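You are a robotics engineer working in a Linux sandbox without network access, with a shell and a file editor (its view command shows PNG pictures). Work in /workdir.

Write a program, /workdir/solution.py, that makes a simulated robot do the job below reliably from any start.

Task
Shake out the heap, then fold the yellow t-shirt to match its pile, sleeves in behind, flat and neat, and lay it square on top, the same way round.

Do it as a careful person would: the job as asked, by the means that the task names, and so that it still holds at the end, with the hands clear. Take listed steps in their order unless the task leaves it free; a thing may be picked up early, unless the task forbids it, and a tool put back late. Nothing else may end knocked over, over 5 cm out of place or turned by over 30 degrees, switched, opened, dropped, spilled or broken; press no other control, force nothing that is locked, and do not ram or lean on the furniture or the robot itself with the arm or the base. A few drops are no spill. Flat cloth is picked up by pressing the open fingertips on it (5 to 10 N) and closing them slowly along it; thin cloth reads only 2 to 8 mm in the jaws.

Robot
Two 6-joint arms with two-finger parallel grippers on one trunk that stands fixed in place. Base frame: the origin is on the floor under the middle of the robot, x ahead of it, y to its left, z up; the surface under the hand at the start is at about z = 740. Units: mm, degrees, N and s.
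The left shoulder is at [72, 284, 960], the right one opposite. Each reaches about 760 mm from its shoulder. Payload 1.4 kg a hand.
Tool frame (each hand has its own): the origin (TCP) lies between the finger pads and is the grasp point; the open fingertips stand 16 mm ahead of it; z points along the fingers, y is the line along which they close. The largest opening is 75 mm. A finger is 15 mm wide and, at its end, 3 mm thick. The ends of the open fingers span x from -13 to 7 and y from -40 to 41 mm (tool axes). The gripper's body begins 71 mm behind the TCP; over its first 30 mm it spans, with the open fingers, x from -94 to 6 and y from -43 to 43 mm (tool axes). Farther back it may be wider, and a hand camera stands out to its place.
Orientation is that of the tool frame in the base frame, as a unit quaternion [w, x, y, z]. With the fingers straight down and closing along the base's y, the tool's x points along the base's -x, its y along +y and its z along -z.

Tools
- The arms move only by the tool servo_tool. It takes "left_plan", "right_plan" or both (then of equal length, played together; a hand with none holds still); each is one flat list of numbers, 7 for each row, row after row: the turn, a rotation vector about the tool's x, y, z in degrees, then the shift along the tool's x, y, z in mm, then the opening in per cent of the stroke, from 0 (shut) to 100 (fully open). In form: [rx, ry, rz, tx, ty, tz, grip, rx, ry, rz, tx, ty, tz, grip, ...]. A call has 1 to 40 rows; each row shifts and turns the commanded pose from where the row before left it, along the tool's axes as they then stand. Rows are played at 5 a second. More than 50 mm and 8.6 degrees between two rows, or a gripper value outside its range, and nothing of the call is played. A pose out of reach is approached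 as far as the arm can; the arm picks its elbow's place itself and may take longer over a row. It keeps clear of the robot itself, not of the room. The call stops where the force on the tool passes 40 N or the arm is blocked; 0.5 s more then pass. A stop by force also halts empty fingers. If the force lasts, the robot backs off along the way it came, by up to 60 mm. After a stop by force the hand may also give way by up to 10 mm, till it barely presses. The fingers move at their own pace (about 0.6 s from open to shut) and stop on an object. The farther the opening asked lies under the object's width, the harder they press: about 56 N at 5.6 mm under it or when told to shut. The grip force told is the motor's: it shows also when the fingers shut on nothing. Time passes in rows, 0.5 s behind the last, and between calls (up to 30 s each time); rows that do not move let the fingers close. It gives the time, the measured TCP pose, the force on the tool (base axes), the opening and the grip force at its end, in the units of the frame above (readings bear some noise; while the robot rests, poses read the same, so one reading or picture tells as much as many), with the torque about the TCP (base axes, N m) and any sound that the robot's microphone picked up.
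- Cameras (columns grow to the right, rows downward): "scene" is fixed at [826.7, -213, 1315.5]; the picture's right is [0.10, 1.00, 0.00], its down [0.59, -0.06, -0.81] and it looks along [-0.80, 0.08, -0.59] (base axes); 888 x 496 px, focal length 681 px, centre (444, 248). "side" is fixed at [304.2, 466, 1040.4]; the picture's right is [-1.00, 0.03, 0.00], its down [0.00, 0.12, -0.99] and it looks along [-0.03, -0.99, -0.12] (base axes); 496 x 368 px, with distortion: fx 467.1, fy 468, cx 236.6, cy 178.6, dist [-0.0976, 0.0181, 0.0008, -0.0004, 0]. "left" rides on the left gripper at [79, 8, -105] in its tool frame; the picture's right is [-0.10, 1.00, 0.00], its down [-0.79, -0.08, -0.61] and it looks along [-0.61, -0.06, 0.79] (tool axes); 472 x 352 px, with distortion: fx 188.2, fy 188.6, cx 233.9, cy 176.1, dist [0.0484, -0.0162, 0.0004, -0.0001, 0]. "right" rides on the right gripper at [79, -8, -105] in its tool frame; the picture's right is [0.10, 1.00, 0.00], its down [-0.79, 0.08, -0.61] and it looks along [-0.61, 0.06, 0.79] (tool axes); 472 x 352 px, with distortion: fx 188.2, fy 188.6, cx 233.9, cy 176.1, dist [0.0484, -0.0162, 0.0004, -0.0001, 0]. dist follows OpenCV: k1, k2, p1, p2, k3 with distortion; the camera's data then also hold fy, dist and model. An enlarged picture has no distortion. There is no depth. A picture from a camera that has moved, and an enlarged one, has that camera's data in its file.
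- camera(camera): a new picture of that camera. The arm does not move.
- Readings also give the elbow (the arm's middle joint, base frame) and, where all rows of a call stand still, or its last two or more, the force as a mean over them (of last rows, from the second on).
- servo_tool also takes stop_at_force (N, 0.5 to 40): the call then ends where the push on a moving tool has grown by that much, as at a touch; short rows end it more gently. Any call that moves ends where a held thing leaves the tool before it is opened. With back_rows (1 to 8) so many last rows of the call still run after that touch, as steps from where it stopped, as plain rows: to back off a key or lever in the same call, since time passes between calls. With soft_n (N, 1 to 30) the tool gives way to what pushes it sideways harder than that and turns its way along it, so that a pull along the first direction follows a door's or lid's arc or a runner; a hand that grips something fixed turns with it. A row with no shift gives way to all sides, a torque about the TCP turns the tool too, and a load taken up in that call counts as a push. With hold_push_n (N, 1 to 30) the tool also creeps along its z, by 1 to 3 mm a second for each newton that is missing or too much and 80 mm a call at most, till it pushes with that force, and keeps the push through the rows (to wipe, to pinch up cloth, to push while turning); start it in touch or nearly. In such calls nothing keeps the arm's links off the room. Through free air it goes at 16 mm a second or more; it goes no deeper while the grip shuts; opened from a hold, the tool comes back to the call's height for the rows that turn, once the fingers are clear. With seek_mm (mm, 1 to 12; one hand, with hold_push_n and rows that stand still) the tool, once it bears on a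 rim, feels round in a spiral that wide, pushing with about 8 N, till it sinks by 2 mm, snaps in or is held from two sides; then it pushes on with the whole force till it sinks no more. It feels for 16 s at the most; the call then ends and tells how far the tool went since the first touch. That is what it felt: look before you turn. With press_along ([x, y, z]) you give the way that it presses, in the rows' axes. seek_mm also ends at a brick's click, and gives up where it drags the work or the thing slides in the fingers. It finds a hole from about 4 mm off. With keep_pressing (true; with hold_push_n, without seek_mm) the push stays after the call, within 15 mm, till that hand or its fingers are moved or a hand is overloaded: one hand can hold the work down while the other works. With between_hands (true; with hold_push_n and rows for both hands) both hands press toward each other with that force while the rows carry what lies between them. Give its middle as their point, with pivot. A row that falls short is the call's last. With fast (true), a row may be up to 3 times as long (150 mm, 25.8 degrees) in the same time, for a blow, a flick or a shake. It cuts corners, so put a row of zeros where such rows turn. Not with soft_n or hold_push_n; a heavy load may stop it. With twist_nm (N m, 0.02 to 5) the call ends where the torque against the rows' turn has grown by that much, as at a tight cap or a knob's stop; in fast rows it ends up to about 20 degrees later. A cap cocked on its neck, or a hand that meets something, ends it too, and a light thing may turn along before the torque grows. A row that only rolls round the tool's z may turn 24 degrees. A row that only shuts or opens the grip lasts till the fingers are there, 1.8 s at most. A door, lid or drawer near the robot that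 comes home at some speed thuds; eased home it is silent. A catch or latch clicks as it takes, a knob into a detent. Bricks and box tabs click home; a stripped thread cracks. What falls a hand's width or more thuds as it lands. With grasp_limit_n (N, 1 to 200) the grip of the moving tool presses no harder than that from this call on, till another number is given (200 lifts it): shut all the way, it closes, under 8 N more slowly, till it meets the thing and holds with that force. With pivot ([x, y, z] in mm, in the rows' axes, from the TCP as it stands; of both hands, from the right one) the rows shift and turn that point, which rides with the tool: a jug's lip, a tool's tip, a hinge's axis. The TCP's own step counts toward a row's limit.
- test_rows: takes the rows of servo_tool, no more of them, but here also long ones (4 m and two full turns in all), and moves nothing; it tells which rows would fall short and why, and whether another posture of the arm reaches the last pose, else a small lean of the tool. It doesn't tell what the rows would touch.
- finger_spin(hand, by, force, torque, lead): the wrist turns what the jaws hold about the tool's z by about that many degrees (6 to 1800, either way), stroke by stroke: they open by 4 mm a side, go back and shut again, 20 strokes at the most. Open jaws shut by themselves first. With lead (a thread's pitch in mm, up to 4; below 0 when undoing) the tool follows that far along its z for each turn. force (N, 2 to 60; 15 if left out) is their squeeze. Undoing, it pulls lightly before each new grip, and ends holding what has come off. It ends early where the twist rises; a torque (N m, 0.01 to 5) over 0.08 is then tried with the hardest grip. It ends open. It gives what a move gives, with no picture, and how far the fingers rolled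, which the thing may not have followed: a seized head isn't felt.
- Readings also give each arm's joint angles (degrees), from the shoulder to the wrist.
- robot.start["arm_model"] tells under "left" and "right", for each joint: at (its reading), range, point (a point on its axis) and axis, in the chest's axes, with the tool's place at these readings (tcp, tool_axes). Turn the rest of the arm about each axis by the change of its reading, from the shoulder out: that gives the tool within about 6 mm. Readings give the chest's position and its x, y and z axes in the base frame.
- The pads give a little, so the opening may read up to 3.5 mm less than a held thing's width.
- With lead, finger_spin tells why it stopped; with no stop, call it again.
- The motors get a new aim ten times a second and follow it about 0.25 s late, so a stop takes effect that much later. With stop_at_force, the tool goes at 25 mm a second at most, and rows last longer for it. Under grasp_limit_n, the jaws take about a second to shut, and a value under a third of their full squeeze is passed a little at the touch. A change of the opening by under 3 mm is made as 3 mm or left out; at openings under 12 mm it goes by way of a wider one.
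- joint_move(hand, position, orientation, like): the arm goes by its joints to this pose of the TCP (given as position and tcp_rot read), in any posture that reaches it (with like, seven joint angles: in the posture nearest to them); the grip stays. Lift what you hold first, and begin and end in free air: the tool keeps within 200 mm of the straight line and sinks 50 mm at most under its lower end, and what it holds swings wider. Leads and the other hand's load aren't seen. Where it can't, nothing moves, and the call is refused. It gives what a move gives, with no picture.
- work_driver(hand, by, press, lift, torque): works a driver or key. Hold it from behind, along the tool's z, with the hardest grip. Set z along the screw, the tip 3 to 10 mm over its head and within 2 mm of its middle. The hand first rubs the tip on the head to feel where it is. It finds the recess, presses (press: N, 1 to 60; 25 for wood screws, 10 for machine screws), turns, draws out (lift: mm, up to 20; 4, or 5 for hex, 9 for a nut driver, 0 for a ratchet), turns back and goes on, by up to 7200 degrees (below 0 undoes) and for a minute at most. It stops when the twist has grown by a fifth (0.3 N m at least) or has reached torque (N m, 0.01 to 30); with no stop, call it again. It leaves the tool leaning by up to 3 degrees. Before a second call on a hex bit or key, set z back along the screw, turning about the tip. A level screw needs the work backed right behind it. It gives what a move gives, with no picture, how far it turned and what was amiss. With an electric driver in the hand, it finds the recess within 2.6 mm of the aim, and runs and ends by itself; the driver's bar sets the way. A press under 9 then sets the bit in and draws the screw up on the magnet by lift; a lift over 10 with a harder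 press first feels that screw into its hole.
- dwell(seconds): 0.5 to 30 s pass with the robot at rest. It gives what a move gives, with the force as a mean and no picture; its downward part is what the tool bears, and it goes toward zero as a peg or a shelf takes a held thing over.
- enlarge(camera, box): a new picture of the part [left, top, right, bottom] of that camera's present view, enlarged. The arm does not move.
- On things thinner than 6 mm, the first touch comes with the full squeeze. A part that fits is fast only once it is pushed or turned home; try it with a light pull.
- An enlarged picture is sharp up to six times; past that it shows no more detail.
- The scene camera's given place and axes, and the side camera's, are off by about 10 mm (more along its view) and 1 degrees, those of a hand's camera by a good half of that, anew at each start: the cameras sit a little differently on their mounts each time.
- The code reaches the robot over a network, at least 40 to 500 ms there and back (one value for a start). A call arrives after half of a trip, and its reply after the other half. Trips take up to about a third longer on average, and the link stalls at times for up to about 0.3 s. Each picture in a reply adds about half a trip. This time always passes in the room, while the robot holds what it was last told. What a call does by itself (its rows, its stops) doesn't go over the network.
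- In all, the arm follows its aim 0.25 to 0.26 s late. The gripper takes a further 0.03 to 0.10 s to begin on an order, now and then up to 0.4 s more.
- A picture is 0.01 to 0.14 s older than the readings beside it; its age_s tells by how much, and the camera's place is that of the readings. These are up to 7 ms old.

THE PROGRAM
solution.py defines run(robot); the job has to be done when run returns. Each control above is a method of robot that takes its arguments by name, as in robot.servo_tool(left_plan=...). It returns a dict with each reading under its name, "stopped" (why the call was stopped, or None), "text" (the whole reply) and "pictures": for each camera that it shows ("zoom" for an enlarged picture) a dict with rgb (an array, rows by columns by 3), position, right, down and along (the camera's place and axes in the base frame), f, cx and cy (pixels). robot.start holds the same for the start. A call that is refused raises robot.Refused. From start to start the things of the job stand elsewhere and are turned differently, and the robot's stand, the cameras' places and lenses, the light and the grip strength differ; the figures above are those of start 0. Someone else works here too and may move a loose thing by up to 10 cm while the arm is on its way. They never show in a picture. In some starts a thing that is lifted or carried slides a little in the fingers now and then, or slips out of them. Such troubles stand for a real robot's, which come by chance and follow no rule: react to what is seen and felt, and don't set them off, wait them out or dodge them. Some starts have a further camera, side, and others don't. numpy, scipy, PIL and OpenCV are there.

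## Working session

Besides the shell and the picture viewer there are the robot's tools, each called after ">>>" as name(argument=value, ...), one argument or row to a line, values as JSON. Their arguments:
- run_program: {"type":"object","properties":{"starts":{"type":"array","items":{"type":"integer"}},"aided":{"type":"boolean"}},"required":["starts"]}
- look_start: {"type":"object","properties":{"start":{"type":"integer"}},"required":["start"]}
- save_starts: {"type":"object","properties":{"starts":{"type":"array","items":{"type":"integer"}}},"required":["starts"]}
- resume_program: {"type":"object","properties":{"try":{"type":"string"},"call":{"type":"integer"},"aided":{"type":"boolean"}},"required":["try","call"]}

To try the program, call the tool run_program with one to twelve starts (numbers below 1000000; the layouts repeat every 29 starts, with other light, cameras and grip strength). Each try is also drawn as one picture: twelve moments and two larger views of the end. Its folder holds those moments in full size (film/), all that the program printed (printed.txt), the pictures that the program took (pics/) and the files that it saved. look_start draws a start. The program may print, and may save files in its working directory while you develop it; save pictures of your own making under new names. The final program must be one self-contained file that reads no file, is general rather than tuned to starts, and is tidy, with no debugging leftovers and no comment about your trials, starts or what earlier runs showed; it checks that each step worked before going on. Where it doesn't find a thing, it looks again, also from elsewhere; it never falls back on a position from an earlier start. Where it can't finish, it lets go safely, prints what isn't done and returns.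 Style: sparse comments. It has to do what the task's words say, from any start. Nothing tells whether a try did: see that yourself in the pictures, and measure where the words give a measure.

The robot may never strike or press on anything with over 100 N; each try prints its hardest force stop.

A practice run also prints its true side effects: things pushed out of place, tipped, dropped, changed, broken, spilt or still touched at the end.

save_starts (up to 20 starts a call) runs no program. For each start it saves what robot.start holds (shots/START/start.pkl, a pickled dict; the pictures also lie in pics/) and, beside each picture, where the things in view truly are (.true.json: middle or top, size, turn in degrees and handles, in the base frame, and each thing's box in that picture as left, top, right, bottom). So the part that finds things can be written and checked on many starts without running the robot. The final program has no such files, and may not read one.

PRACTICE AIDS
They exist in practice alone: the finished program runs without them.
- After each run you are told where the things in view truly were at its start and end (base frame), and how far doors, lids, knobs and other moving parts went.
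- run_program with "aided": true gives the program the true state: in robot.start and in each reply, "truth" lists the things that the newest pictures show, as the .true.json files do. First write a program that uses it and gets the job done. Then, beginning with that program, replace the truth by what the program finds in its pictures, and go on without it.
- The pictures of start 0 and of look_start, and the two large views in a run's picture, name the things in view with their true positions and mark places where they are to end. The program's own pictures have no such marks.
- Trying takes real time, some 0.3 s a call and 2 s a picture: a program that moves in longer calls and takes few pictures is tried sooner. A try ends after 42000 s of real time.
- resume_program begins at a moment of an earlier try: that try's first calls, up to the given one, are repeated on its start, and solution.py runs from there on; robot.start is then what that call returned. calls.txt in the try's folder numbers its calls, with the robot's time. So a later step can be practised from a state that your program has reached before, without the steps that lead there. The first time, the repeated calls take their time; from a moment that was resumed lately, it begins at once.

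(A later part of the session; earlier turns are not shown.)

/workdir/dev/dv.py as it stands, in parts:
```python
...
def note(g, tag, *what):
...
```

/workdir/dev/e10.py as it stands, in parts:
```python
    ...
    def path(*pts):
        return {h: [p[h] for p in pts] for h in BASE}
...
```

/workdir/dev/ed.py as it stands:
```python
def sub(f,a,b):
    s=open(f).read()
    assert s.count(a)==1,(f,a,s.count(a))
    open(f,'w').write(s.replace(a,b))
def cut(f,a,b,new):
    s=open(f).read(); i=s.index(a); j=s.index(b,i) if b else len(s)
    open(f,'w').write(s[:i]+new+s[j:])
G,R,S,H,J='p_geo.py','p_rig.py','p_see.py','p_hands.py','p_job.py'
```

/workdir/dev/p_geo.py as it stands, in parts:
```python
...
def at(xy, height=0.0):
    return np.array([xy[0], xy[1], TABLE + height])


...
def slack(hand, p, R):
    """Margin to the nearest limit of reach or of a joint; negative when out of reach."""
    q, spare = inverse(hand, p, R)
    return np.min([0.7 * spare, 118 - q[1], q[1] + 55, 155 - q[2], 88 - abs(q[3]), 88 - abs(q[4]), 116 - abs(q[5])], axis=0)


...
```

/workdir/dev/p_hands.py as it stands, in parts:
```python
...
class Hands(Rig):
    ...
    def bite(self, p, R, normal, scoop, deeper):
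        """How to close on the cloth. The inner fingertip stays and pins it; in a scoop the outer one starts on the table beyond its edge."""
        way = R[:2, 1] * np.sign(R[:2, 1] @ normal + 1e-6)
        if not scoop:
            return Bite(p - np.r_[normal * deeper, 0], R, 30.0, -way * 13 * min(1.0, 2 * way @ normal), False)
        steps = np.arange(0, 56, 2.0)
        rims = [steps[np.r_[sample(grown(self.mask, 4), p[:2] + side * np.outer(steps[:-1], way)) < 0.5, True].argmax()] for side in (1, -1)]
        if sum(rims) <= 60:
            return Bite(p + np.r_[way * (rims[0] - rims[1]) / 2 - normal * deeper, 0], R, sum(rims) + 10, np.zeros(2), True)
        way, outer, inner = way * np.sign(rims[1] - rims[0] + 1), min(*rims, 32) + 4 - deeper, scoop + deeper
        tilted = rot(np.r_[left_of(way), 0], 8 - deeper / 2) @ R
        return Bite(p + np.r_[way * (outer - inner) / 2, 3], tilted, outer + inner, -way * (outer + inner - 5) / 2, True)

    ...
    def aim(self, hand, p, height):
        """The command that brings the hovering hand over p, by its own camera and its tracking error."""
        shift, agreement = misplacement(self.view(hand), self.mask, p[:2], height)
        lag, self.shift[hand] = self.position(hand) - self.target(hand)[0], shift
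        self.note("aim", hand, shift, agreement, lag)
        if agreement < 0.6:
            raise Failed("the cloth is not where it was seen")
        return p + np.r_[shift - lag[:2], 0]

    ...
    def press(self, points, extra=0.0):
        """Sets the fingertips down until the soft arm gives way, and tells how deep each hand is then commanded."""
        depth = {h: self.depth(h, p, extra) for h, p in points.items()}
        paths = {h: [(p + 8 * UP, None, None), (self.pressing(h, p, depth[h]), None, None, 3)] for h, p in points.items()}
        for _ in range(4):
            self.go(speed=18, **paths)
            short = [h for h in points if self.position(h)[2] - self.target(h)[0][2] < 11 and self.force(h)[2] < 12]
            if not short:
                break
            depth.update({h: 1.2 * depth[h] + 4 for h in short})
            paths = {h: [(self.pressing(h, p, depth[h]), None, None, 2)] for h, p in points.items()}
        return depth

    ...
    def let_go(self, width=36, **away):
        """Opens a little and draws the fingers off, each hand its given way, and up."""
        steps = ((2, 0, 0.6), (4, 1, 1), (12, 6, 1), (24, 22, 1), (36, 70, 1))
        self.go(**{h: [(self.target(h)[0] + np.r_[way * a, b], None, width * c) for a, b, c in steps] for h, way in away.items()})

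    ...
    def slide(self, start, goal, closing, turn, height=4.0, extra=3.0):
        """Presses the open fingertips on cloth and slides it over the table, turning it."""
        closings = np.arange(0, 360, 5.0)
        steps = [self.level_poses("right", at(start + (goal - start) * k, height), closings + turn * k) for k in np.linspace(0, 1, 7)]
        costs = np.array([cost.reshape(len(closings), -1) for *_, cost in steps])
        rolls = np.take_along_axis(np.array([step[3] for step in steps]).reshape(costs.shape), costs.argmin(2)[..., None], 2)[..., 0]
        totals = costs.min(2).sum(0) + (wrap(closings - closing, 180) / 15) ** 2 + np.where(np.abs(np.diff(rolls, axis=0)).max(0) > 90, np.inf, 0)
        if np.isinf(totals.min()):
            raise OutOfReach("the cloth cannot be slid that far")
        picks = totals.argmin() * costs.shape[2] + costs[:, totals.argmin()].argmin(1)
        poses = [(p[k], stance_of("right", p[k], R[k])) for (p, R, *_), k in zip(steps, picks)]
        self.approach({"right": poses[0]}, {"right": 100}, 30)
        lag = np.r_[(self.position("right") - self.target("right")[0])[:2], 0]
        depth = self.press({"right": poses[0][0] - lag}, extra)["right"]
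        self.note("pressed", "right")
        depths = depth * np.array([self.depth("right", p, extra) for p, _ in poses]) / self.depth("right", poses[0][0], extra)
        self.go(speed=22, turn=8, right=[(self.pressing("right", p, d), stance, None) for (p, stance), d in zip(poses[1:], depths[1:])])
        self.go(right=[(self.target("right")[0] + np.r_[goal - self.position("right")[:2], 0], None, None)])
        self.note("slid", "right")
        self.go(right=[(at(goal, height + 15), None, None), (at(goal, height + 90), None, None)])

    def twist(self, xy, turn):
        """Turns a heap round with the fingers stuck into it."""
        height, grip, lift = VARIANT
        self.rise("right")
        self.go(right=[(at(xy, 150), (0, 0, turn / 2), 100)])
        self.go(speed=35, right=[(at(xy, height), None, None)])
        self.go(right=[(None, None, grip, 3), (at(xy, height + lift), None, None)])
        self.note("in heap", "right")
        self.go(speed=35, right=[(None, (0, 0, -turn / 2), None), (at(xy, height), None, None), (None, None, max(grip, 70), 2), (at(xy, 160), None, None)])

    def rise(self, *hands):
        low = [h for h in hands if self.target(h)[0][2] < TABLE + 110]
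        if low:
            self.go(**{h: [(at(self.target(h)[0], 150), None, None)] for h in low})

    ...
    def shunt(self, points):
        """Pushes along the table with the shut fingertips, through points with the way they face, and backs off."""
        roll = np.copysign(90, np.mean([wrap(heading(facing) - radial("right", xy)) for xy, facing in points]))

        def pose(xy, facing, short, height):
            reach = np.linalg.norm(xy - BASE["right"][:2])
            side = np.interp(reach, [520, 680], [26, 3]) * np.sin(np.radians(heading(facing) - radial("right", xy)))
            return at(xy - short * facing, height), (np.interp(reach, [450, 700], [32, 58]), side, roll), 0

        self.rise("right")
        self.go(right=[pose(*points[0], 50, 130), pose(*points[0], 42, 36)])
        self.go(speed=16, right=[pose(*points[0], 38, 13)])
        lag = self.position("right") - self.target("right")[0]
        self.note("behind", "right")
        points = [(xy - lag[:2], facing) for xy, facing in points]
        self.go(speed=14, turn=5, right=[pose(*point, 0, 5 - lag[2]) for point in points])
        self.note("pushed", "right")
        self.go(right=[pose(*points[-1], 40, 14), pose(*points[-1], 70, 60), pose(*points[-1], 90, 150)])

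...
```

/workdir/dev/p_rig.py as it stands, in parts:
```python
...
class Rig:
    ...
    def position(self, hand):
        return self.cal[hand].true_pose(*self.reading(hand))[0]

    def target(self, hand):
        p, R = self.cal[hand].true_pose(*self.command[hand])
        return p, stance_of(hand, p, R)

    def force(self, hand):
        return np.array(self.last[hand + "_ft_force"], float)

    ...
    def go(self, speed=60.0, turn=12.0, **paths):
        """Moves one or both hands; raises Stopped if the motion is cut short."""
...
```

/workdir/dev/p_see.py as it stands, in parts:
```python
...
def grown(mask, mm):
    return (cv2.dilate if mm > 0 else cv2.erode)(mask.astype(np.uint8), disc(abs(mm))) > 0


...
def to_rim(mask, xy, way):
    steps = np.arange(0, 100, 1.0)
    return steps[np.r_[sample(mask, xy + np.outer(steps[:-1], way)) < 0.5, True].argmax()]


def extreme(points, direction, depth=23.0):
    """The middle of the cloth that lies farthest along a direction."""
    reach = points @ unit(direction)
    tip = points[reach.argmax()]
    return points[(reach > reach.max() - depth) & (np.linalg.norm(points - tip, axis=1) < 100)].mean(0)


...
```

```bash
cd /workdir/dev; cat dv.py; cat fake.py
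```

```text
# ================================================================ dev only
import pickle, time, base64, zlib, os
np.set_printoptions(precision=0, suppress=True, linewidth=200)
LATER = 0
LOG = open("log.txt", "w", buffering=1)
T0 = time.time()


def say(*a):
    print(*a, file=LOG)


def tab(u, v, z):
    return np.array([(u + v) / 2 ** .5, (u - v) / 2 ** .5, z])


def uv(p):
    p = np.array(p, float)
    return np.r_[(p[0] + p[1]) / 2 ** .5, (p[0] - p[1]) / 2 ** .5, p[2:]]


STAND = {s: (0, 0) for s in range(29)}
for ss, d in [((6, 16, 26, 27), (0, 50)), ((1, 8, 28), (50, 0)), ((2, 10), (-50, 50)), ((5,), (-50, 100)), ((19, 21), (-100, 50))]:
    for s in ss:
        STAND[s] = d


class Proxy:
    def __init__(self, robot, count=0):
        self.r, self.n, self.start, self.Refused = robot, count, robot.start, robot.Refused
        self.t = robot.start["time"]
        self.truth = {}
        self.piles = None
        self.both = []
        self.take(robot.start)

    def take(self, r):
        piles = [t for t in r.get("truth", []) if "folded" in t["name"]]
        if piles:
            self.piles = max(piles, key=lambda t: t["centre"][2])
            self.both = piles
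        for t in r.get("truth", []):
            self.truth[t["name"]] = t

    @property
    def shirt(self):
        return self.truth.get("yellow t-shirt")

    def __getattr__(self, name):
        f = getattr(self.r, name)

        def call(**kw):
            t0 = time.time()
            r = f(**kw)
            self.n += 1
            self.take(r)
            if "time" in r:
                self.t = r["time"]
            for l in r.get("text", "").split("\n"):
                if "out of reach" in l or "leant" in l:
                    say("   !! call", self.n, l[:170])
            if r.get("stopped"):
                say("   !! call", self.n, name, "stopped:", r["stopped"])
            return r
        return call


def show(g, tag, *hands):
    for h in hands or ["right"]:
        say("%-8s #%d t=%.1f %s" % (tag, g.robot.n, g.robot.t, h[0]), "uv", uv(g.position(h)), "err", uv(g.reading(h)[0] - g.command[h][0]),
            "F", uv(g.force(h)), "open", g.opening(h), "st", g.target(h)[1])


def show_truth(g, tag):
    t = g.robot.shirt
    if t:
        say("==", tag, "#%d" % g.robot.n, "t=%.0f" % g.robot.t, "top", t.get("top_z"), "open", t.get("lies_open"))


def dump(g, tag, views, **more):
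    pickle.dump(dict(views=[v.__dict__ for v in views], truth=g.robot.truth, pile=g.robot.piles, cal={h: c.__dict__ for h, c in g.cal.items()}, **more),
                open("v%03d_%s.pkl" % (g.robot.n, tag), "wb"))


def packed(v):
    return ("@" + type(v).__name__, v.__dict__) if isinstance(v, (Box, Shape)) else v


def unpacked(v):
    if isinstance(v, tuple) and v and isinstance(v[0], str) and v[0].startswith("@"):
        o = object.__new__(globals()[v[0][1:]])
        o.__dict__.update(v[1])
        return o
    return v


def checkpoint(g, **more):
    state = {k: packed(v) for k, v in g.__dict__.items() if k not in ("robot", "last", "cal", "views")}
    data = dict(n=g.robot.n, start=g.robot.number, rig=state, cal={h: c.__dict__ for h, c in g.cal.items()}, truth=g.robot.truth, piles=g.robot.piles,
                last={k: v for k, v in g.last.items() if k not in ("pictures", "arm_model")}, more={k: packed(v) for k, v in more.items()})
    data = pickle.dumps(data)
    if not FAKE:
        open("c%03d.pkl" % g.robot.n, "wb").write(zlib.compress(data))


def begin(robot):
    if RESUME is None:
        p = Proxy(robot)
        p.number = which(robot)
        return Job(p), {}
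    c = pickle.loads(zlib.decompress(base64.b64decode(RESUME)))
    p = Proxy(robot, c["n"])
    p.number = c["start"]
    p.truth = {**c["truth"], **p.truth}
    p.piles = p.piles or c["piles"]
    p.start = c["last"]
    g = Job(p)
    g.__dict__.update({k: unpacked(v) for k, v in c["rig"].items()})
    for h in g.cal:
        g.cal[h].__dict__.update(c["cal"][h])
    return g, {k: unpacked(v) for k, v in c["more"].items()}


def which(robot):
    table = {0: [270.4, -22.9, 985.1, 264.1, -293.0, 982.9], 1: [272.0, -12.9, 985.1, 293.8, -356.4, 983.1], 2: [269.3, -33.0, 985.1, 318.3, -431.6, 983.5], 3: [302.5, 302.1, 981.9, 263.9, -291.6, 982.4], 4: [271.3, -16.7, 985.3, 262.5, -293.9, 982.7], 5: [305.7, 297.9, 982.8, 280.9, -393.2, 983.1], 6: [269.6, -38.9, 985.6, 261.9, -296.2, 983.0], 7: [272.3, -7.2, 985.1, 242.2, -308.6, 1024.0], 8: [271.4, 11.7, 984.9, 280.1, -277.0, 1032.7], 9: [271.4, 1.0, 985.1, 264.3, -290.9, 982.4], 10: [270.7, -20.7, 985.3, 301.9, -360.0, 983.1], 11: [302.8, 299.7, 982.5, 289.8, -335.6, 983.4], 12: [270.1, -32.7, 985.9, 332.1, -344.9, 984.2], 13: [305.6, 301.1, 982.8, 261.7, -361.6, 982.5], 14: [271.6, -1.0, 984.9, 238.6, -362.8, 982.5], 15: [269.9, -14.0, 984.9, 268.6, -288.4, 1009.7], 16: [271.8, -19.9, 985.8, 253.1, -300.3, 1007.7], 17: [271.5, -20.0, 985.6, 266.0, -383.9, 982.8], 18: [272.0, -2.7, 985.1, 249.2, -304.0, 982.5], 19: [274.4, -46.9, 985.1, 323.9, -392.4, 983.3], 20: [271.8, -31.2, 985.5, 328.2, -380.2, 983.2], 21: [305.8, 297.9, 983.9, 331.4, -370.6, 983.3], 22: [271.6, -0.5, 984.9, 245.4, -373.8, 982.6], 23: [269.1, -39.0, 985.7, 280.1, -357.4, 982.8], 24: [272.4, -19.5, 985.5, 270.3, -323.3, 982.4], 25: [305.5, 300.0, 982.4, 279.1, -435.8, 982.9], 26: [270.7, -21.7, 986.0, 247.5, -304.4, 982.6], 27: [270.0, -33.1, 985.9, 244.1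, -372.9, 1005.3], 28: [273.0, -19.0, 985.2, 301.4, -407.8, 983.2]}
    key = np.array(robot.start["left_position"] + robot.start["right_position"])
    return min(table, key=lambda s: np.linalg.norm(key - table[s]))


FAKE = os.getcwd().startswith("/tmp/fake")


def T(u, v):
    return tab(u, v, 0)[:2]


def H(du, dv):
    return heading(T(du, dv))


def note(g, tag, *what):
    if tag == "views":
        if not FAKE:
            dump(g, what[0], what[1])
        t = g.robot.shirt or {}
        say("==", what[0], "#%d t=%.0f real %.0f" % (g.robot.n, g.robot.t, time.time() - T0), "top", t.get("top_z"), "open", t.get("lies_open"),
            *[(*uv(t["centre"][:2]).round().astype(int).tolist(), round((-45 - t["yaw"]) % 360)) for t in g.robot.both if what[0] == "find"])
    elif tag == "snap":
        if not FAKE:
            g.robot.camera(camera="scene")
    elif tag == "checkpoint":
        checkpoint(g)
    elif tag == "box":
        b = what[0]
        say("    box", uv(b.middle), "theta %.0f" % ((45 - heading(b.collar)) % 360), b.size, "fill %.2f" % b.fill)
    elif what and all(isinstance(w, str) and w in BASE for w in what):
        show(g, tag, *what)
    else:
        say("   ", tag, *[np.round(w, 2) if isinstance(w, (float, np.floating)) else np.array(w) if isinstance(w, list) else w for w in what])


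Hands.note = note
# kinematic dry run of solution.py: catches coding errors and unreachable rows
import sys,pickle,os,numpy as np,importlib.util,glob,json
D='/tmp/fake'+sys.argv[1]; os.makedirs(D,exist_ok=True); os.chdir(D)
spec=importlib.util.spec_from_file_location('sol','/workdir/solution.py'); S=importlib.util.module_from_spec(spec); spec.loader.exec_module(S)
from scipy.spatial.transform import Rotation as Rot
class Refused(Exception): pass
class Fake:
    Refused=Refused
    def __init__(s,n):
        s.start=pickle.load(open('/workdir/shots/%d/start.pkl'%n,'rb'))
        th={}
        for f in glob.glob('/workdir/shots/%d/pics/*.true.json'%n):
            for t in json.load(open(f))['things']: th[t['name']+str(t['centre'])]=t
        s.start['truth']=list(th.values())
        s.t=s.start['time']; s.pose={}; s.grip={}
        for h in('left','right'):
            w,x,y,z=s.start[h+'_tcp_rot']; s.pose[h]=(np.array(s.start[h+'_position'],float),Rot.from_quat([x,y,z,w]).as_matrix()); s.grip[h]=100
        W.setup(n,s.start['truth'])
    def reply(s):
        r=dict(time=s.t,stopped=None,text='',truth=s.start['truth'])
        for h,(p,R) in s.pose.items():
            r[h+'_position']=list(p+[0,0,max(0,W.floor(p+R@S.TCP_TO_TIP)-(p+R@S.TCP_TO_TIP)[2])]); r[h+'_tcp_rot']=list(np.roll(Rot.from_matrix(R).as_quat(),1)); r[h+'_ft_force']=[0,0,max(0,756-p[2])]; r[h+'_opening']=max(3,s.grip[h]*.75)
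        if W.limit:
            a,b=[np.array(r[h+'_position'])+s.pose[h][1]@S.TCP_TO_TIP for h in S.BASE]; over=max(0,np.linalg.norm(b-a)-W.limit)/2*S.unit(b-a)
            r['left_position']=list(r['left_position']+over); r['right_position']=list(r['right_position']-over)
        return r
    def servo_tool(s,fast=False,**kw):
        for h in s.pose:
            if h+'_plan' in kw:
                rows=np.array(kw[h+'_plan']).reshape(-1,7); assert len(rows)<=40
                p,R=s.pose[h]
                for r in rows:
                    assert np.linalg.norm(r[:3])<(25.8 if fast else 8.6) and np.linalg.norm(r[3:6])<(150 if fast else 50) and 0<=r[6]<=100,r
                    p=p+R@r[3:6]; R=R@Rot.from_rotvec(np.radians(r[:3])).as_matrix()
                    if S.slack(h,p+R@S.TCP_TO_TIP,R)<-2: print('unreachable',h,p,S.inverse(h,p,R))
                s.pose[h]=p,R; s.grip[h]=r[6]
        s.t+=len(rows)*.2+.6
        return s.reply()
    def test_rows(s,**kw): return dict(text='every row is in reach')
    def dwell(s,seconds): s.t+=seconds; return s.reply()
    def camera(s,camera):
        pic=dict(s.start['pictures'][camera])
        if camera in s.pose:
            p,R=s.pose[camera]; place,axes=S.nominal_mount(camera); A=R@axes
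            pic.update(position=p+R@(place+S.TCP_TO_TIP),right=A[:,0],down=A[:,1],along=A[:,2]); pic['rgb']=W.render(pic,camera)
        return dict(pictures={camera:pic},truth=s.start['truth'])
    def enlarge(s,camera,box):
        r=s.camera(camera); return dict(pictures={'zoom':r['pictures'][camera]})

class World:
    limit=0
    def setup(w,n,truth):
        w.du,w.dv=S.STAND[n]; w.A=n in (0,6,7,9,10,11,14,15,16,18,19,21,22,23,25,26,27)
        t=max([t for t in truth if 'folded' in t['name']] or [pickle.load(open('/workdir/dev/piles.pkl','rb')).get(n) or dict(centre=[*S.T(470,600),770],yaw=-135)],key=lambda t:t['centre'][2])
        w.pile=S.Shape(t['centre'][:2],S.toward(t['yaw']+90))
        w.state='heap'; w.shape=S.Shape(S.T(112+w.du,455+w.dv),(1,0)); w.cut=[230,230]; w.cor=[0,0]; w.up=False
    def floor(w,p):
        return 772 if (abs(w.pile.local(p[:2]))<(62,78)).all() else 742
    def render(w,pic,hand):
        v=S.View(pic,hand); h,wd=352,472
        px=np.mgrid[0:h:2,0:wd:2][::-1].reshape(2,-1).T+.5
        P=v.on_plane(px,0); u,vv=(P[:,0]+P[:,1])/2**.5-w.du,(P[:,0]-P[:,1])/2**.5-w.dv
        im=np.tile([170,130,100],(len(P),1)); im[vv>870]=200
        im[(vv>350)&(vv<870)&(u<610)&(u>-450)]=(105,138,123)
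        im[(np.hypot(u+190,vv-470)<35)|((u<-170)&(vv>530)&(vv<830))]=(170,130,100)
        Y=(200,190,130)
        def flower(x,y):
            im[np.hypot(x,y)<19]=(210,70,50); im[np.hypot(abs(x)-36,y-10)<13]=(110,105,170)
        x,y=w.shape.local(v.on_plane(px,4)).T
        if w.state=='heap':
            im[np.hypot(x,y)<85]=Y
            if not w.A: im[np.hypot(x+40,y+40)<12]=(210,70,50)
        elif w.state=='pack':
            im[(abs(x)<90)&(y>0)&(y<195)]=Y; flower(x,y-80)
        elif w.state in('flat','flop'):
            m=S.sample(w.shape.area(),v.on_plane(px,4))>.5
            m&=(x<w.cut[0])&(-x<w.cut[1])&(x<140+w.cor[0]*(170-y)+(y<170)*99)&(-x<140+w.cor[1]*(170-y)+(y<170)*99)
            if w.state=='flop': m&=y>110
            im[m]=Y
            if w.up: flower(x,y-135)
        for z in (0,20,41):
            x,y=w.pile.local(v.on_plane(px,z)).T; im[(abs(x)<80)&(abs(y)<95)]=Y
        flower(x,15-y)
        return S.cv2.resize(im.reshape(h//2,wd//2,3).astype(np.uint8),(wd,h))
W=World()
def after(name,f,before=None):
    old=getattr(S.Job,name)
    def new(g,*a,**k):
        if before: before(g,*a)
        r=old(g,*a,**k); f(g,r,*a); return r
    setattr(S.Job,name,new)
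def lane(g,r,*a): W.lane=r
def laid(g,r,*a):
    start,end=W.lane; way=S.unit(end-start); W.limit=0
    if W.state=='heap': W.state,W.up,W.shape='flop',W.A,S.Shape(end+way*110,-way)
    else: W.state,W.up,W.shape='flat',False,S.Shape(end-way*378,way)
def hold(g,*a): W.limit=420 if W.state=='heap' else 262
def cut(g,r,shape,sign,xy,*a):
    k=int(sign*shape.across@W.shape.across<0)
    if shape.local(xy)[1]>250: W.cor[k]=.27
    else: W.cut[k]=90
def twisted(g,r,*a): W.A=False
def slid(g,r,start,goal,closing,turn,*a):
    R=S.rot(S.UP,turn)[:2,:2]
    W.shape=S.Shape(goal+R@(W.shape.neck-start),R@W.shape.down)
def halved(g,r,*a): W.state,W.shape='pack',S.Shape(W.shape.place((0,390)),-W.shape.down)
def drawn(g,r,start,goal,*a): W.pile=S.Shape(W.pile.neck+goal-start,W.pile.down)
def onto(g,r,*a): W.state='gone'
def shunted(g,r,points):
    z,c,_,_=S.pushed(S.as_complex(W.pile.neck),S.as_complex(W.pile.down),(160,190),*W.push); W.pile=S.Shape(S.as_point(z),S.as_point(c))
oldbest=S.best_push
def best(pile,*a):
    W.push=oldbest(pile,*a); return W.push
S.best_push=best
for n,f in dict(twist=twisted,lane=lane,fold_edge=cut,slide=slid,fold_in_half=halved,draw=drawn,draw_onto=onto,shunt=shunted).items(): after(n,f)
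after('shake_and_lay',laid,hold)
def _cal(c,v):
    for k in c.values(): k.clear=np.ones((352,472),bool); k.colour=np.log(np.array([109/142,142/127.]))
    for w in v: c[w.hand].correct(w)
    return 0.0
S.calibrate=_cal
f=Fake(int(sys.argv[1])); S.run(f)
L=open('log.txt').read().split('\n')
print('start',sys.argv[1],[l.strip() for l in L if 'FAILED' in l or 'GAVE' in l or 'END' in l], 'pushes',sum(' push ' in l for l in L),'slides',sum('slid ' in l for l in L))
```

View /workdir/v/a.jpg

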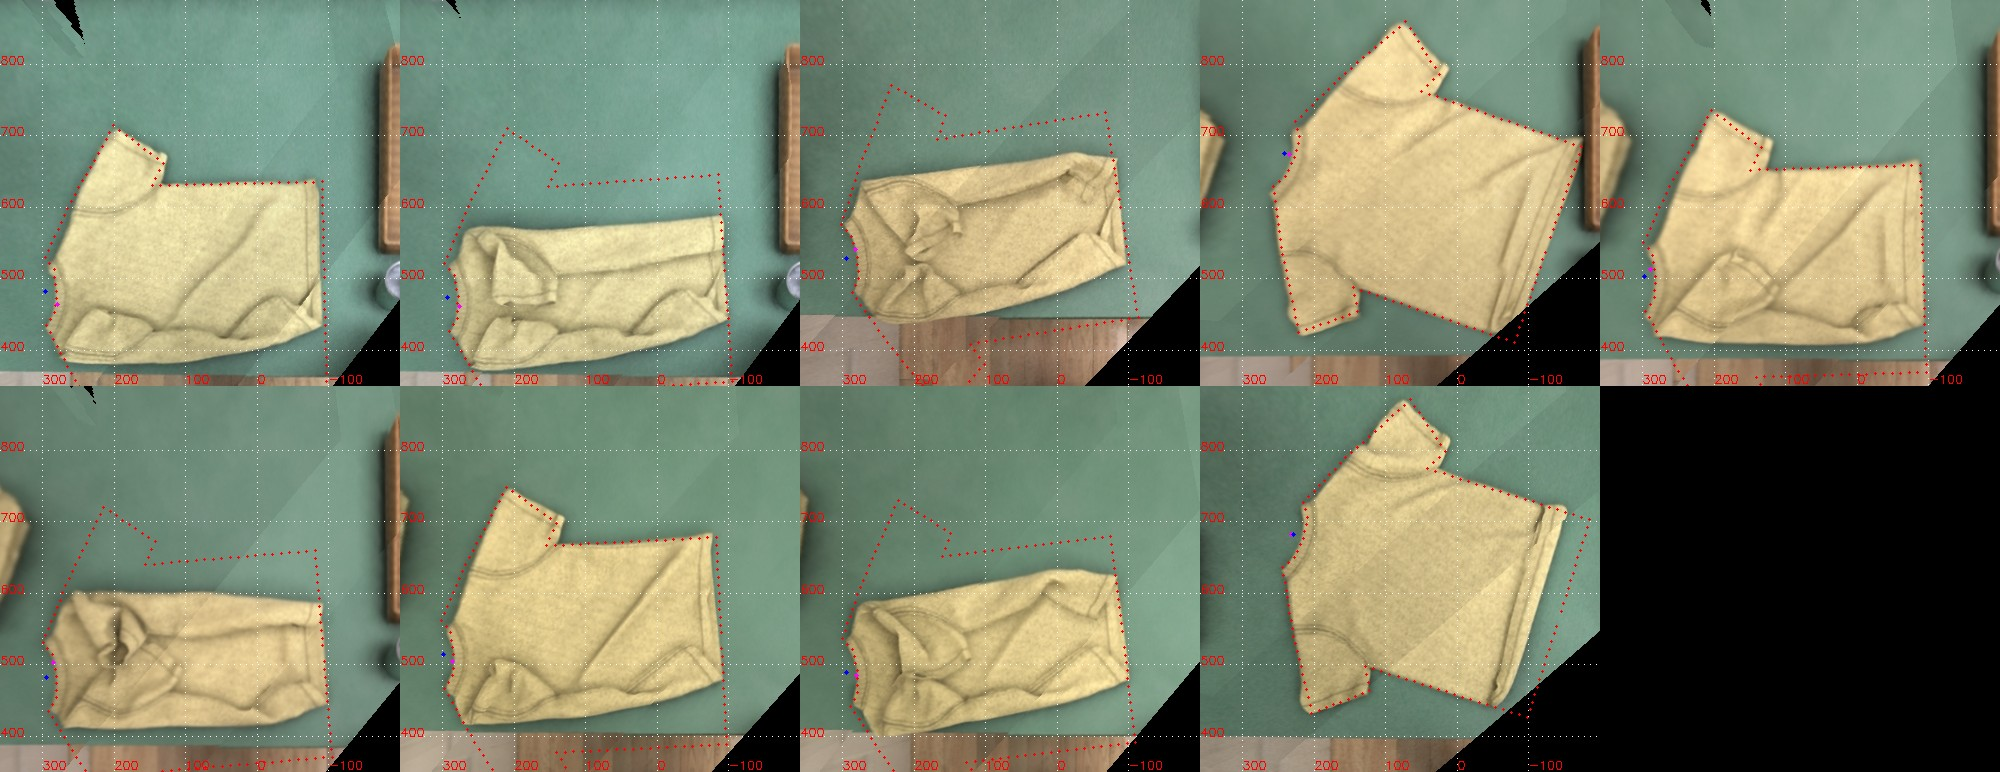

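```bash
cd /workdir/dev; cat > /tmp/ed1.py <<'EOF'
import sys; sys.path.insert(0,'/workdir/dev')
from ed import *
sub(S,'''def extreme(points''','''def inset(mask, xy, way, depth):
    return xy + way * (to_rim(mask, xy, way) - depth)


def extreme(points''')
# hands
sub(H,'R, 30.0, -way * 13 *','R, 26.0, -way * 11 *')
cut(H,'        steps = np.arange(0, 56, 2.0)','        if sum(rims)','''        rims = [min(54, to_rim(grown(self.mask, 4), p[:2], side * way)) for side in (1, -1)]
''')
sub(H,'((2, 0, 0.6), (4, 1, 1), (12, 6, 1), (24, 22, 1), (36, 70, 1))','((2, 0, 0.6), (6, 0, 1), (20, 4, 1), (32, 20, 1), (40, 70, 1))')
cut(H,'    def twist(self','    def rise(','''    def spin(self, xy, turn):
        """Turns a heap round with the fingers stuck into it; it follows them only after some slack."""
        stroke = np.clip(turn + 65 * np.sign(turn), -210, 210)
        self.rise("right")
        self.go(right=[(at(xy, 150), (0, 0, stroke / 2), 100)])
        self.go(speed=35, right=[(at(xy, 35), None, None), (None, None, None, 2), (None, None, 40, 3)])
        self.note("in heap", "right")
        self.go(speed=35, right=[(None, (0, 0, -stroke / 2), None), (None, None, 70, 3), (at(xy, 160), None, None)])

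''')
cut(H,'        lag = self.position("right") - self.target("right")[0]\n        self.note("behind"','        self.go(right=[pose(*points[-1], 40, 14)','''        points = [(xy - self.lag("right")[:2], facing) for xy, facing in points]
        for point in points:
            self.note("pushing", "right")
            self.go(speed=14, turn=5, right=[pose(*point, 0, 13 - np.clip(self.lag("right")[2], -10, 6))])
        self.note("pushed", "right")
''')
sub(H,'pose(*points[-1], 40, 14)','pose(*points[-1], 40, 18)')
sub(H,'lag, self.shift[hand] = self.position(hand) - self.target(hand)[0], shift','lag, self.shift[hand] = self.lag(hand), shift')
sub(H,'lag = np.r_[(self.position("right") - self.target("right")[0])[:2], 0]','lag = self.lag("right") * [1, 1, 0]')
sub(H,'self.position(h)[2] - self.target(h)[0][2] < 11','self.lag(h)[2] < 11')
sub(R,'''    def force(self''','''    def lag(self, hand):
        return self.position(hand) - self.target(hand)[0]

    def force(self''')
EOF
python3 /tmp/ed1.py; grep -n "behind\|pushed\|!!" ../runs/055_*/log.txt | cut -c1-210 | head -60
```

```text
../runs/055_start0/log.txt:61:   !! call 138 left hand out of reach, approached as far as the arm can: row 3 (row 3: the arm would meet the other arm; short by 17.0 mm and 0.0 degrees)
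../runs/055_start0/log.txt:62:   !! call 138 the right forearm leant on something, up to 7 N
../runs/055_start0/log.txt:79:   !! call 159 right hand out of reach, approached as far as the arm can: row 5 (row 5: the arm can't take that pose from this posture; short by 12.0 mm and 1.0 degrees)
../runs/055_start10/log.txt:5:behind   #49 t=76.9 r uv [261. 599. 754.] err [-4.  0.  1.] F [-1. -0.  0.] open 0.0 st [46. 12. 90.]
../runs/055_start10/log.txt:6:pushed   #50 t=79.8 r uv [348. 584. 747.] err [-3.  1.  2.] F [-2. -1.  1.] open 0.0 st [49.  7. 90.]
../runs/055_start2/log.txt:5:behind   #49 t=77.4 r uv [238. 604. 754.] err [-2. -1.  1.] F [-1. -1.  0.] open 0.0 st [45. 10. 90.]
../runs/055_start2/log.txt:6:pushed   #50 t=80.3 r uv [353. 621. 748.] err [-3.  1.  4.] F [-2. -1.  0.] open 0.0 st [52.  5. 90.]
../runs/055_start21/log.txt:5:behind   #49 t=73.0 r uv [204. 650. 754.] err [-3. -1.  1.] F [-1. -1.  1.] open 0.0 st [45. 12. 90.]
../runs/055_start21/log.txt:6:pushed   #50 t=77.0 r uv [350. 656. 746.] err [-4.  2.  3.] F [-2. -2.  2.] open 0.0 st [54.  4. 90.]
../runs/055_start21/log.txt:126:behind   #252 t=335.9 r uv [311. 381. 754.] err [-0. -0.  1.] F [-2. -1.  0.] open 0.0 st [ 38. -25. -90.]
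../runs/055_start21/log.txt:127:pushed   #253 t=338.5 r uv [323. 461. 745.] err [-1. -1.  1.] F [ 0. -1.  0.] open 0.0 st [ 41. -24. -90.]
../runs/055_start21/log.txt:131:behind   #260 t=348.1 r uv [144. 471. 755.] err [2. 2. 2.] F [-1.  0.  0.] open 0.0 st [ 32.   8. -90.]
../runs/055_start21/log.txt:132:pushed   #261 t=353.5 r uv [374. 581. 743.] err [-0. -2.  0.] F [-1. -1.  1.] open 0.0 st [ 51.  -8. -90.]
../runs/055_start21/log.txt:136:behind   #268 t=363.1 r uv [369. 537. 753.] err [ 0. -2.  0.] F [-1.  0.  0.] open 0.0 st [ 51.  -9. -90.]
../runs/055_start21/log.txt:137:pushed   #269 t=365.7 r uv [381. 597. 747.] err [ 2. -2.  3.] F [-2. -1.  1.] open 0.0 st [ 53.  -7. -90.]
../runs/055_start21/log.txt:160:behind   #303 t=410.4 r uv [171. 448. 752.] err [-1. -1. -1.] F [-0. -1. -0.] open 0.0 st [ 32. -21. -90.]
../runs/055_start21/log.txt:161:   !! call 304 servo_tool stopped: stopped in row 8 (right hand): the force on the tool passed its limit at 40 N (the readings are from after the stop); the commanded pose is now
../runs/055_start21/log.txt:168:behind   #319 t=430.1 r uv [141. 595. 762.] err [1. 3. 9.] F [-3. -2.  4.] open 0.0 st [37.  3. 90.]
../runs/055_start21/log.txt:169:pushed   #320 t=434.1 r uv [256. 709. 761.] err [ 5.  9. 26.] F [-3. -3.  4.] open 0.0 st [49.  9. 90.]
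../runs/055_start21/log.txt:173:behind   #327 t=443.5 r uv [214. 607. 750.] err [-6. -3. -3.] F [-1. -1.  1.] open 0.0 st [44.  4. 90.]
../runs/055_start21/log.txt:174:pushed   #328 t=446.3 r uv [269. 643. 745.] err [-4. -4. -3.] F [ 0.  0. -0.] open 0.0 st [47.  5. 90.]
../runs/055_start3/log.txt:109:behind   #209 t=267.6 r uv [315. 342. 756.] err [-2. -1.  3.] F [-1. -0.  1.] open 0.0 st [ 37. -25. -90.]
../runs/055_start3/log.txt:110:pushed   #210 t=270.2 r uv [340. 451. 747.] err [-1. -2.  5.] F [-2. -0.  2.] open 0.0 st [ 42. -22. -90.]
../runs/055_start3/log.txt:114:behind   #217 t=280.5 r uv [144. 437. 759.] err [4. 3. 6.] F [0. 1. 0.] open 0.0 st [ 32.   5. -90.]
../runs/055_start3/log.txt:115:pushed   #218 t=286.0 r uv [356. 569. 742.] err [-2. -2.  3.] F [-1. -1.  1.] open 0.0 st [ 49. -11. -90.]
../runs/055_start3/log.txt:119:behind   #225 t=296.0 r uv [169. 618. 757.] err [-2.  3.  4.] F [ 0. -2.  0.] open 0.0 st [39. 19. 90.]
../runs/055_start3/log.txt:120:pushed   #226 t=298.7 r uv [232. 601. 742.] err [-1.  3.  2.] F [-1.  0.  0.] open 0.0 st [40. 15. 90.]
../runs/055_start3/log.txt:124:behind   #233 t=309.0 r uv [174. 625. 756.] err [-3.  2.  3.] F [-0. -1. -0.] open 0.0 st [40. 18. 90.]
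../runs/055_start3/log.txt:125:pushed   #234 t=311.6 r uv [235. 610. 743.] err [-3.  0.  1.] F [-0. -1.  1.] open 0.0 st [41. 14. 90.]
../runs/055_start3/log.txt:129:behind   #241 t=321.8 r uv [181. 626. 756.] err [-2.  0.  3.] F [-1. -0.  1.] open 0.0 st [41. 17. 90.]
../runs/055_start3/log.txt:130:pushed   #242 t=324.4 r uv [240. 615. 745.] err [-3.  1.  3.] F [-1.  0.  0.] open 0.0 st [42. 13. 90.]
../runs/055_start3/log.txt:153:behind   #276 t=372.2 r uv [102. 577. 757.] err [-3.  2.  4.] F [-0.  0.  1.] open 0.0 st [32. 20. 90.]
../runs/055_start3/log.txt:154:pushed   #277 t=376.5 r uv [287. 561. 745.] err [-5. -0.  4.] F [-1.  1. -0.] open 0.0 st [43. 19. 90.]
../runs/055_start3/log.txt:158:behind   #284 t=386.4 r uv [219. 573. 758.] err [-3.  5.  5.] F [ 1. -0.  0.] open 0.0 st [39. 23. 90.]
../runs/055_start3/log.txt:159:pushed   #285 t=389.3 r uv [295. 526. 744.] err [-4.  3.  4.] F [-1. -0.  1.] open 0.0 st [41. 18. 90.]
../runs/055_start3/log.txt:163:behind   #292 t=399.3 r uv [279. 407. 756.] err [-1. -2.  3.] F [-1. -0.  1.] open 0.0 st [ 37. -17. -90.]
../runs/055_start3/log.txt:164:pushed   #293 t=404.8 r uv [420. 613. 752.] err [ 1.  3. 10.] F [-2. -1.  0.] open 0.0 st [ 57.   2. -90.]
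../runs/055_start5/log.txt:113:behind   #219 t=302.1 r uv [286. 411. 756.] err [-0. -5.  3.] F [-1. -1.  1.] open 0.0 st [ 37. -25. -90.]
../runs/055_start5/log.txt:114:pushed   #220 t=305.1 r uv [294. 533. 748.] err [-1. -3.  6.] F [-1. -0.  0.] open 0.0 st [ 42. -23. -90.]
../runs/055_start5/log.txt:118:behind   #227 t=315.7 r uv [126. 513. 758.] err [ 0. -1.  5.] F [-0. -0.  0.] open 0.0 st [ 32.   7. -90.]
../runs/055_start5/log.txt:119:pushed   #228 t=321.3 r uv [322. 648. 744.] err [-2. -5.  4.] F [-1. -1.  1.] open 0.0 st [ 51.  -8. -90.]
../runs/055_start5/log.txt:123:behind   #235 t=331.8 r uv [133. 680. 759.] err [-3. -1.  6.] F [-1. -0.  1.] open 0.0 st [42. 17. 90.]
../runs/055_start5/log.txt:124:pushed   #236 t=334.7 r uv [221. 663. 743.] err [-3. -2.  4.] F [ 0. -1.  0.] open 0.0 st [44. 10. 90.]
../runs/055_start5/log.txt:128:behind   #243 t=345.4 r uv [150. 691. 757.] err [-3. -3.  4.] F [-1.  0.  1.] open 0.0 st [45. 13. 90.]
../runs/055_start5/log.txt:129:pushed   #244 t=348.1 r uv [227. 687. 744.] err [-5. -3.  3.] F [-0. -2.  0.] open 0.0 st [47.  8. 90.]
../runs/055_start5/log.txt:152:behind   #278 t=398.7 r uv [ 51. 679. 759.] err [-4. -2.  7.] F [-0. -2.  2.] open 0.0 st [38. 18. 90.]
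../runs/055_start5/log.txt:153:pushed   #279 t=401.7 r uv [178. 742. 745.] err [-4. -1.  6.] F [ 0. -0.  0.] open 0.0 st [48. 13. 90.]
../runs/055_start5/log.txt:157:behind   #286 t=412.4 r uv [129. 712. 757.] err [-5. -4.  4.] F [-0. -1.  1.] open 0.0 st [44. 18. 90.]
../runs/055_start5/log.txt:158:pushed   #287 t=416.8 r uv [320. 681. 749.] err [-4.  2.  8.] F [-2. -1.  1.] open 0.0 st [53.  7. 90.]
../runs/055_start5/log.txt:162:behind   #294 t=427.6 r uv [283. 531. 756.] err [-2. -6.  3.] F [-2. -1.  0.] open 0.0 st [ 44.  -8. -90.]
../runs/055_start5/log.txt:163:pushed   #295 t=432.0 r uv [363. 678. 749.] err [-1. -3.  7.] F [-2. -1.  0.] open 0.0 st [ 56.   1. -90.]
../runs/055_start6/log.txt:120:behind   #243 t=415.5 r uv [124. 425. 757.] err [-2.  2.  4.] F [-0.  0.  1.] open 0.0 st [ 30.   8. -90.]
../runs/055_start6/log.txt:121:   !! call 244 servo_tool stopped: stopped in row 12 (right hand): the force on the tool passed its limit at 42 N (the readings are from after the stop); the commanded pose is now
../runs/055_start6/log.txt:130:behind   #267 t=451.4 r uv [303. 378. 769.] err [19. -4. 18.] F [-1.  1. -1.] open 0.0 st [ 34. -26. -90.]
../runs/055_start6/log.txt:131:   !! call 268 servo_tool stopped: stopped in row 15 (right hand): the force on the tool passed its limit at 40 N (the readings are from after the stop); the commanded pose is now
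../runs/055_start6/log.txt:136:behind   #279 t=473.1 r uv [105. 565. 752.] err [-3. -2. -1.] F [-0. -1.  1.] open 0.0 st [32. 10. 90.]
../runs/055_start6/log.txt:137:pushed   #280 t=476.2 r uv [198. 626. 743.] err [-7.  0. -3.] F [-1. -1.  0.] open 0.0 st [40. 15. 90.]
../runs/055_start6/log.txt:141:behind   #287 t=488.1 r uv [322. 470. 748.] err [-5. -5. -6.] F [-1. -0.  0.] open 0.0 st [ 44. -18. -90.]
../runs/055_start6/log.txt:142:pushed   #288 t=491.2 r uv [341. 558. 748.] err [-1. -6. -3.] F [-1. -1.  0.] open 0.0 st [ 47. -13. -90.]
../runs/055_start6/log.txt:146:behind   #295 t=502.9 r uv [139. 651. 750.] err [-5. -4. -3.] F [-0. -1. -0.] open 0.0 st [41. 12. 90.]
```

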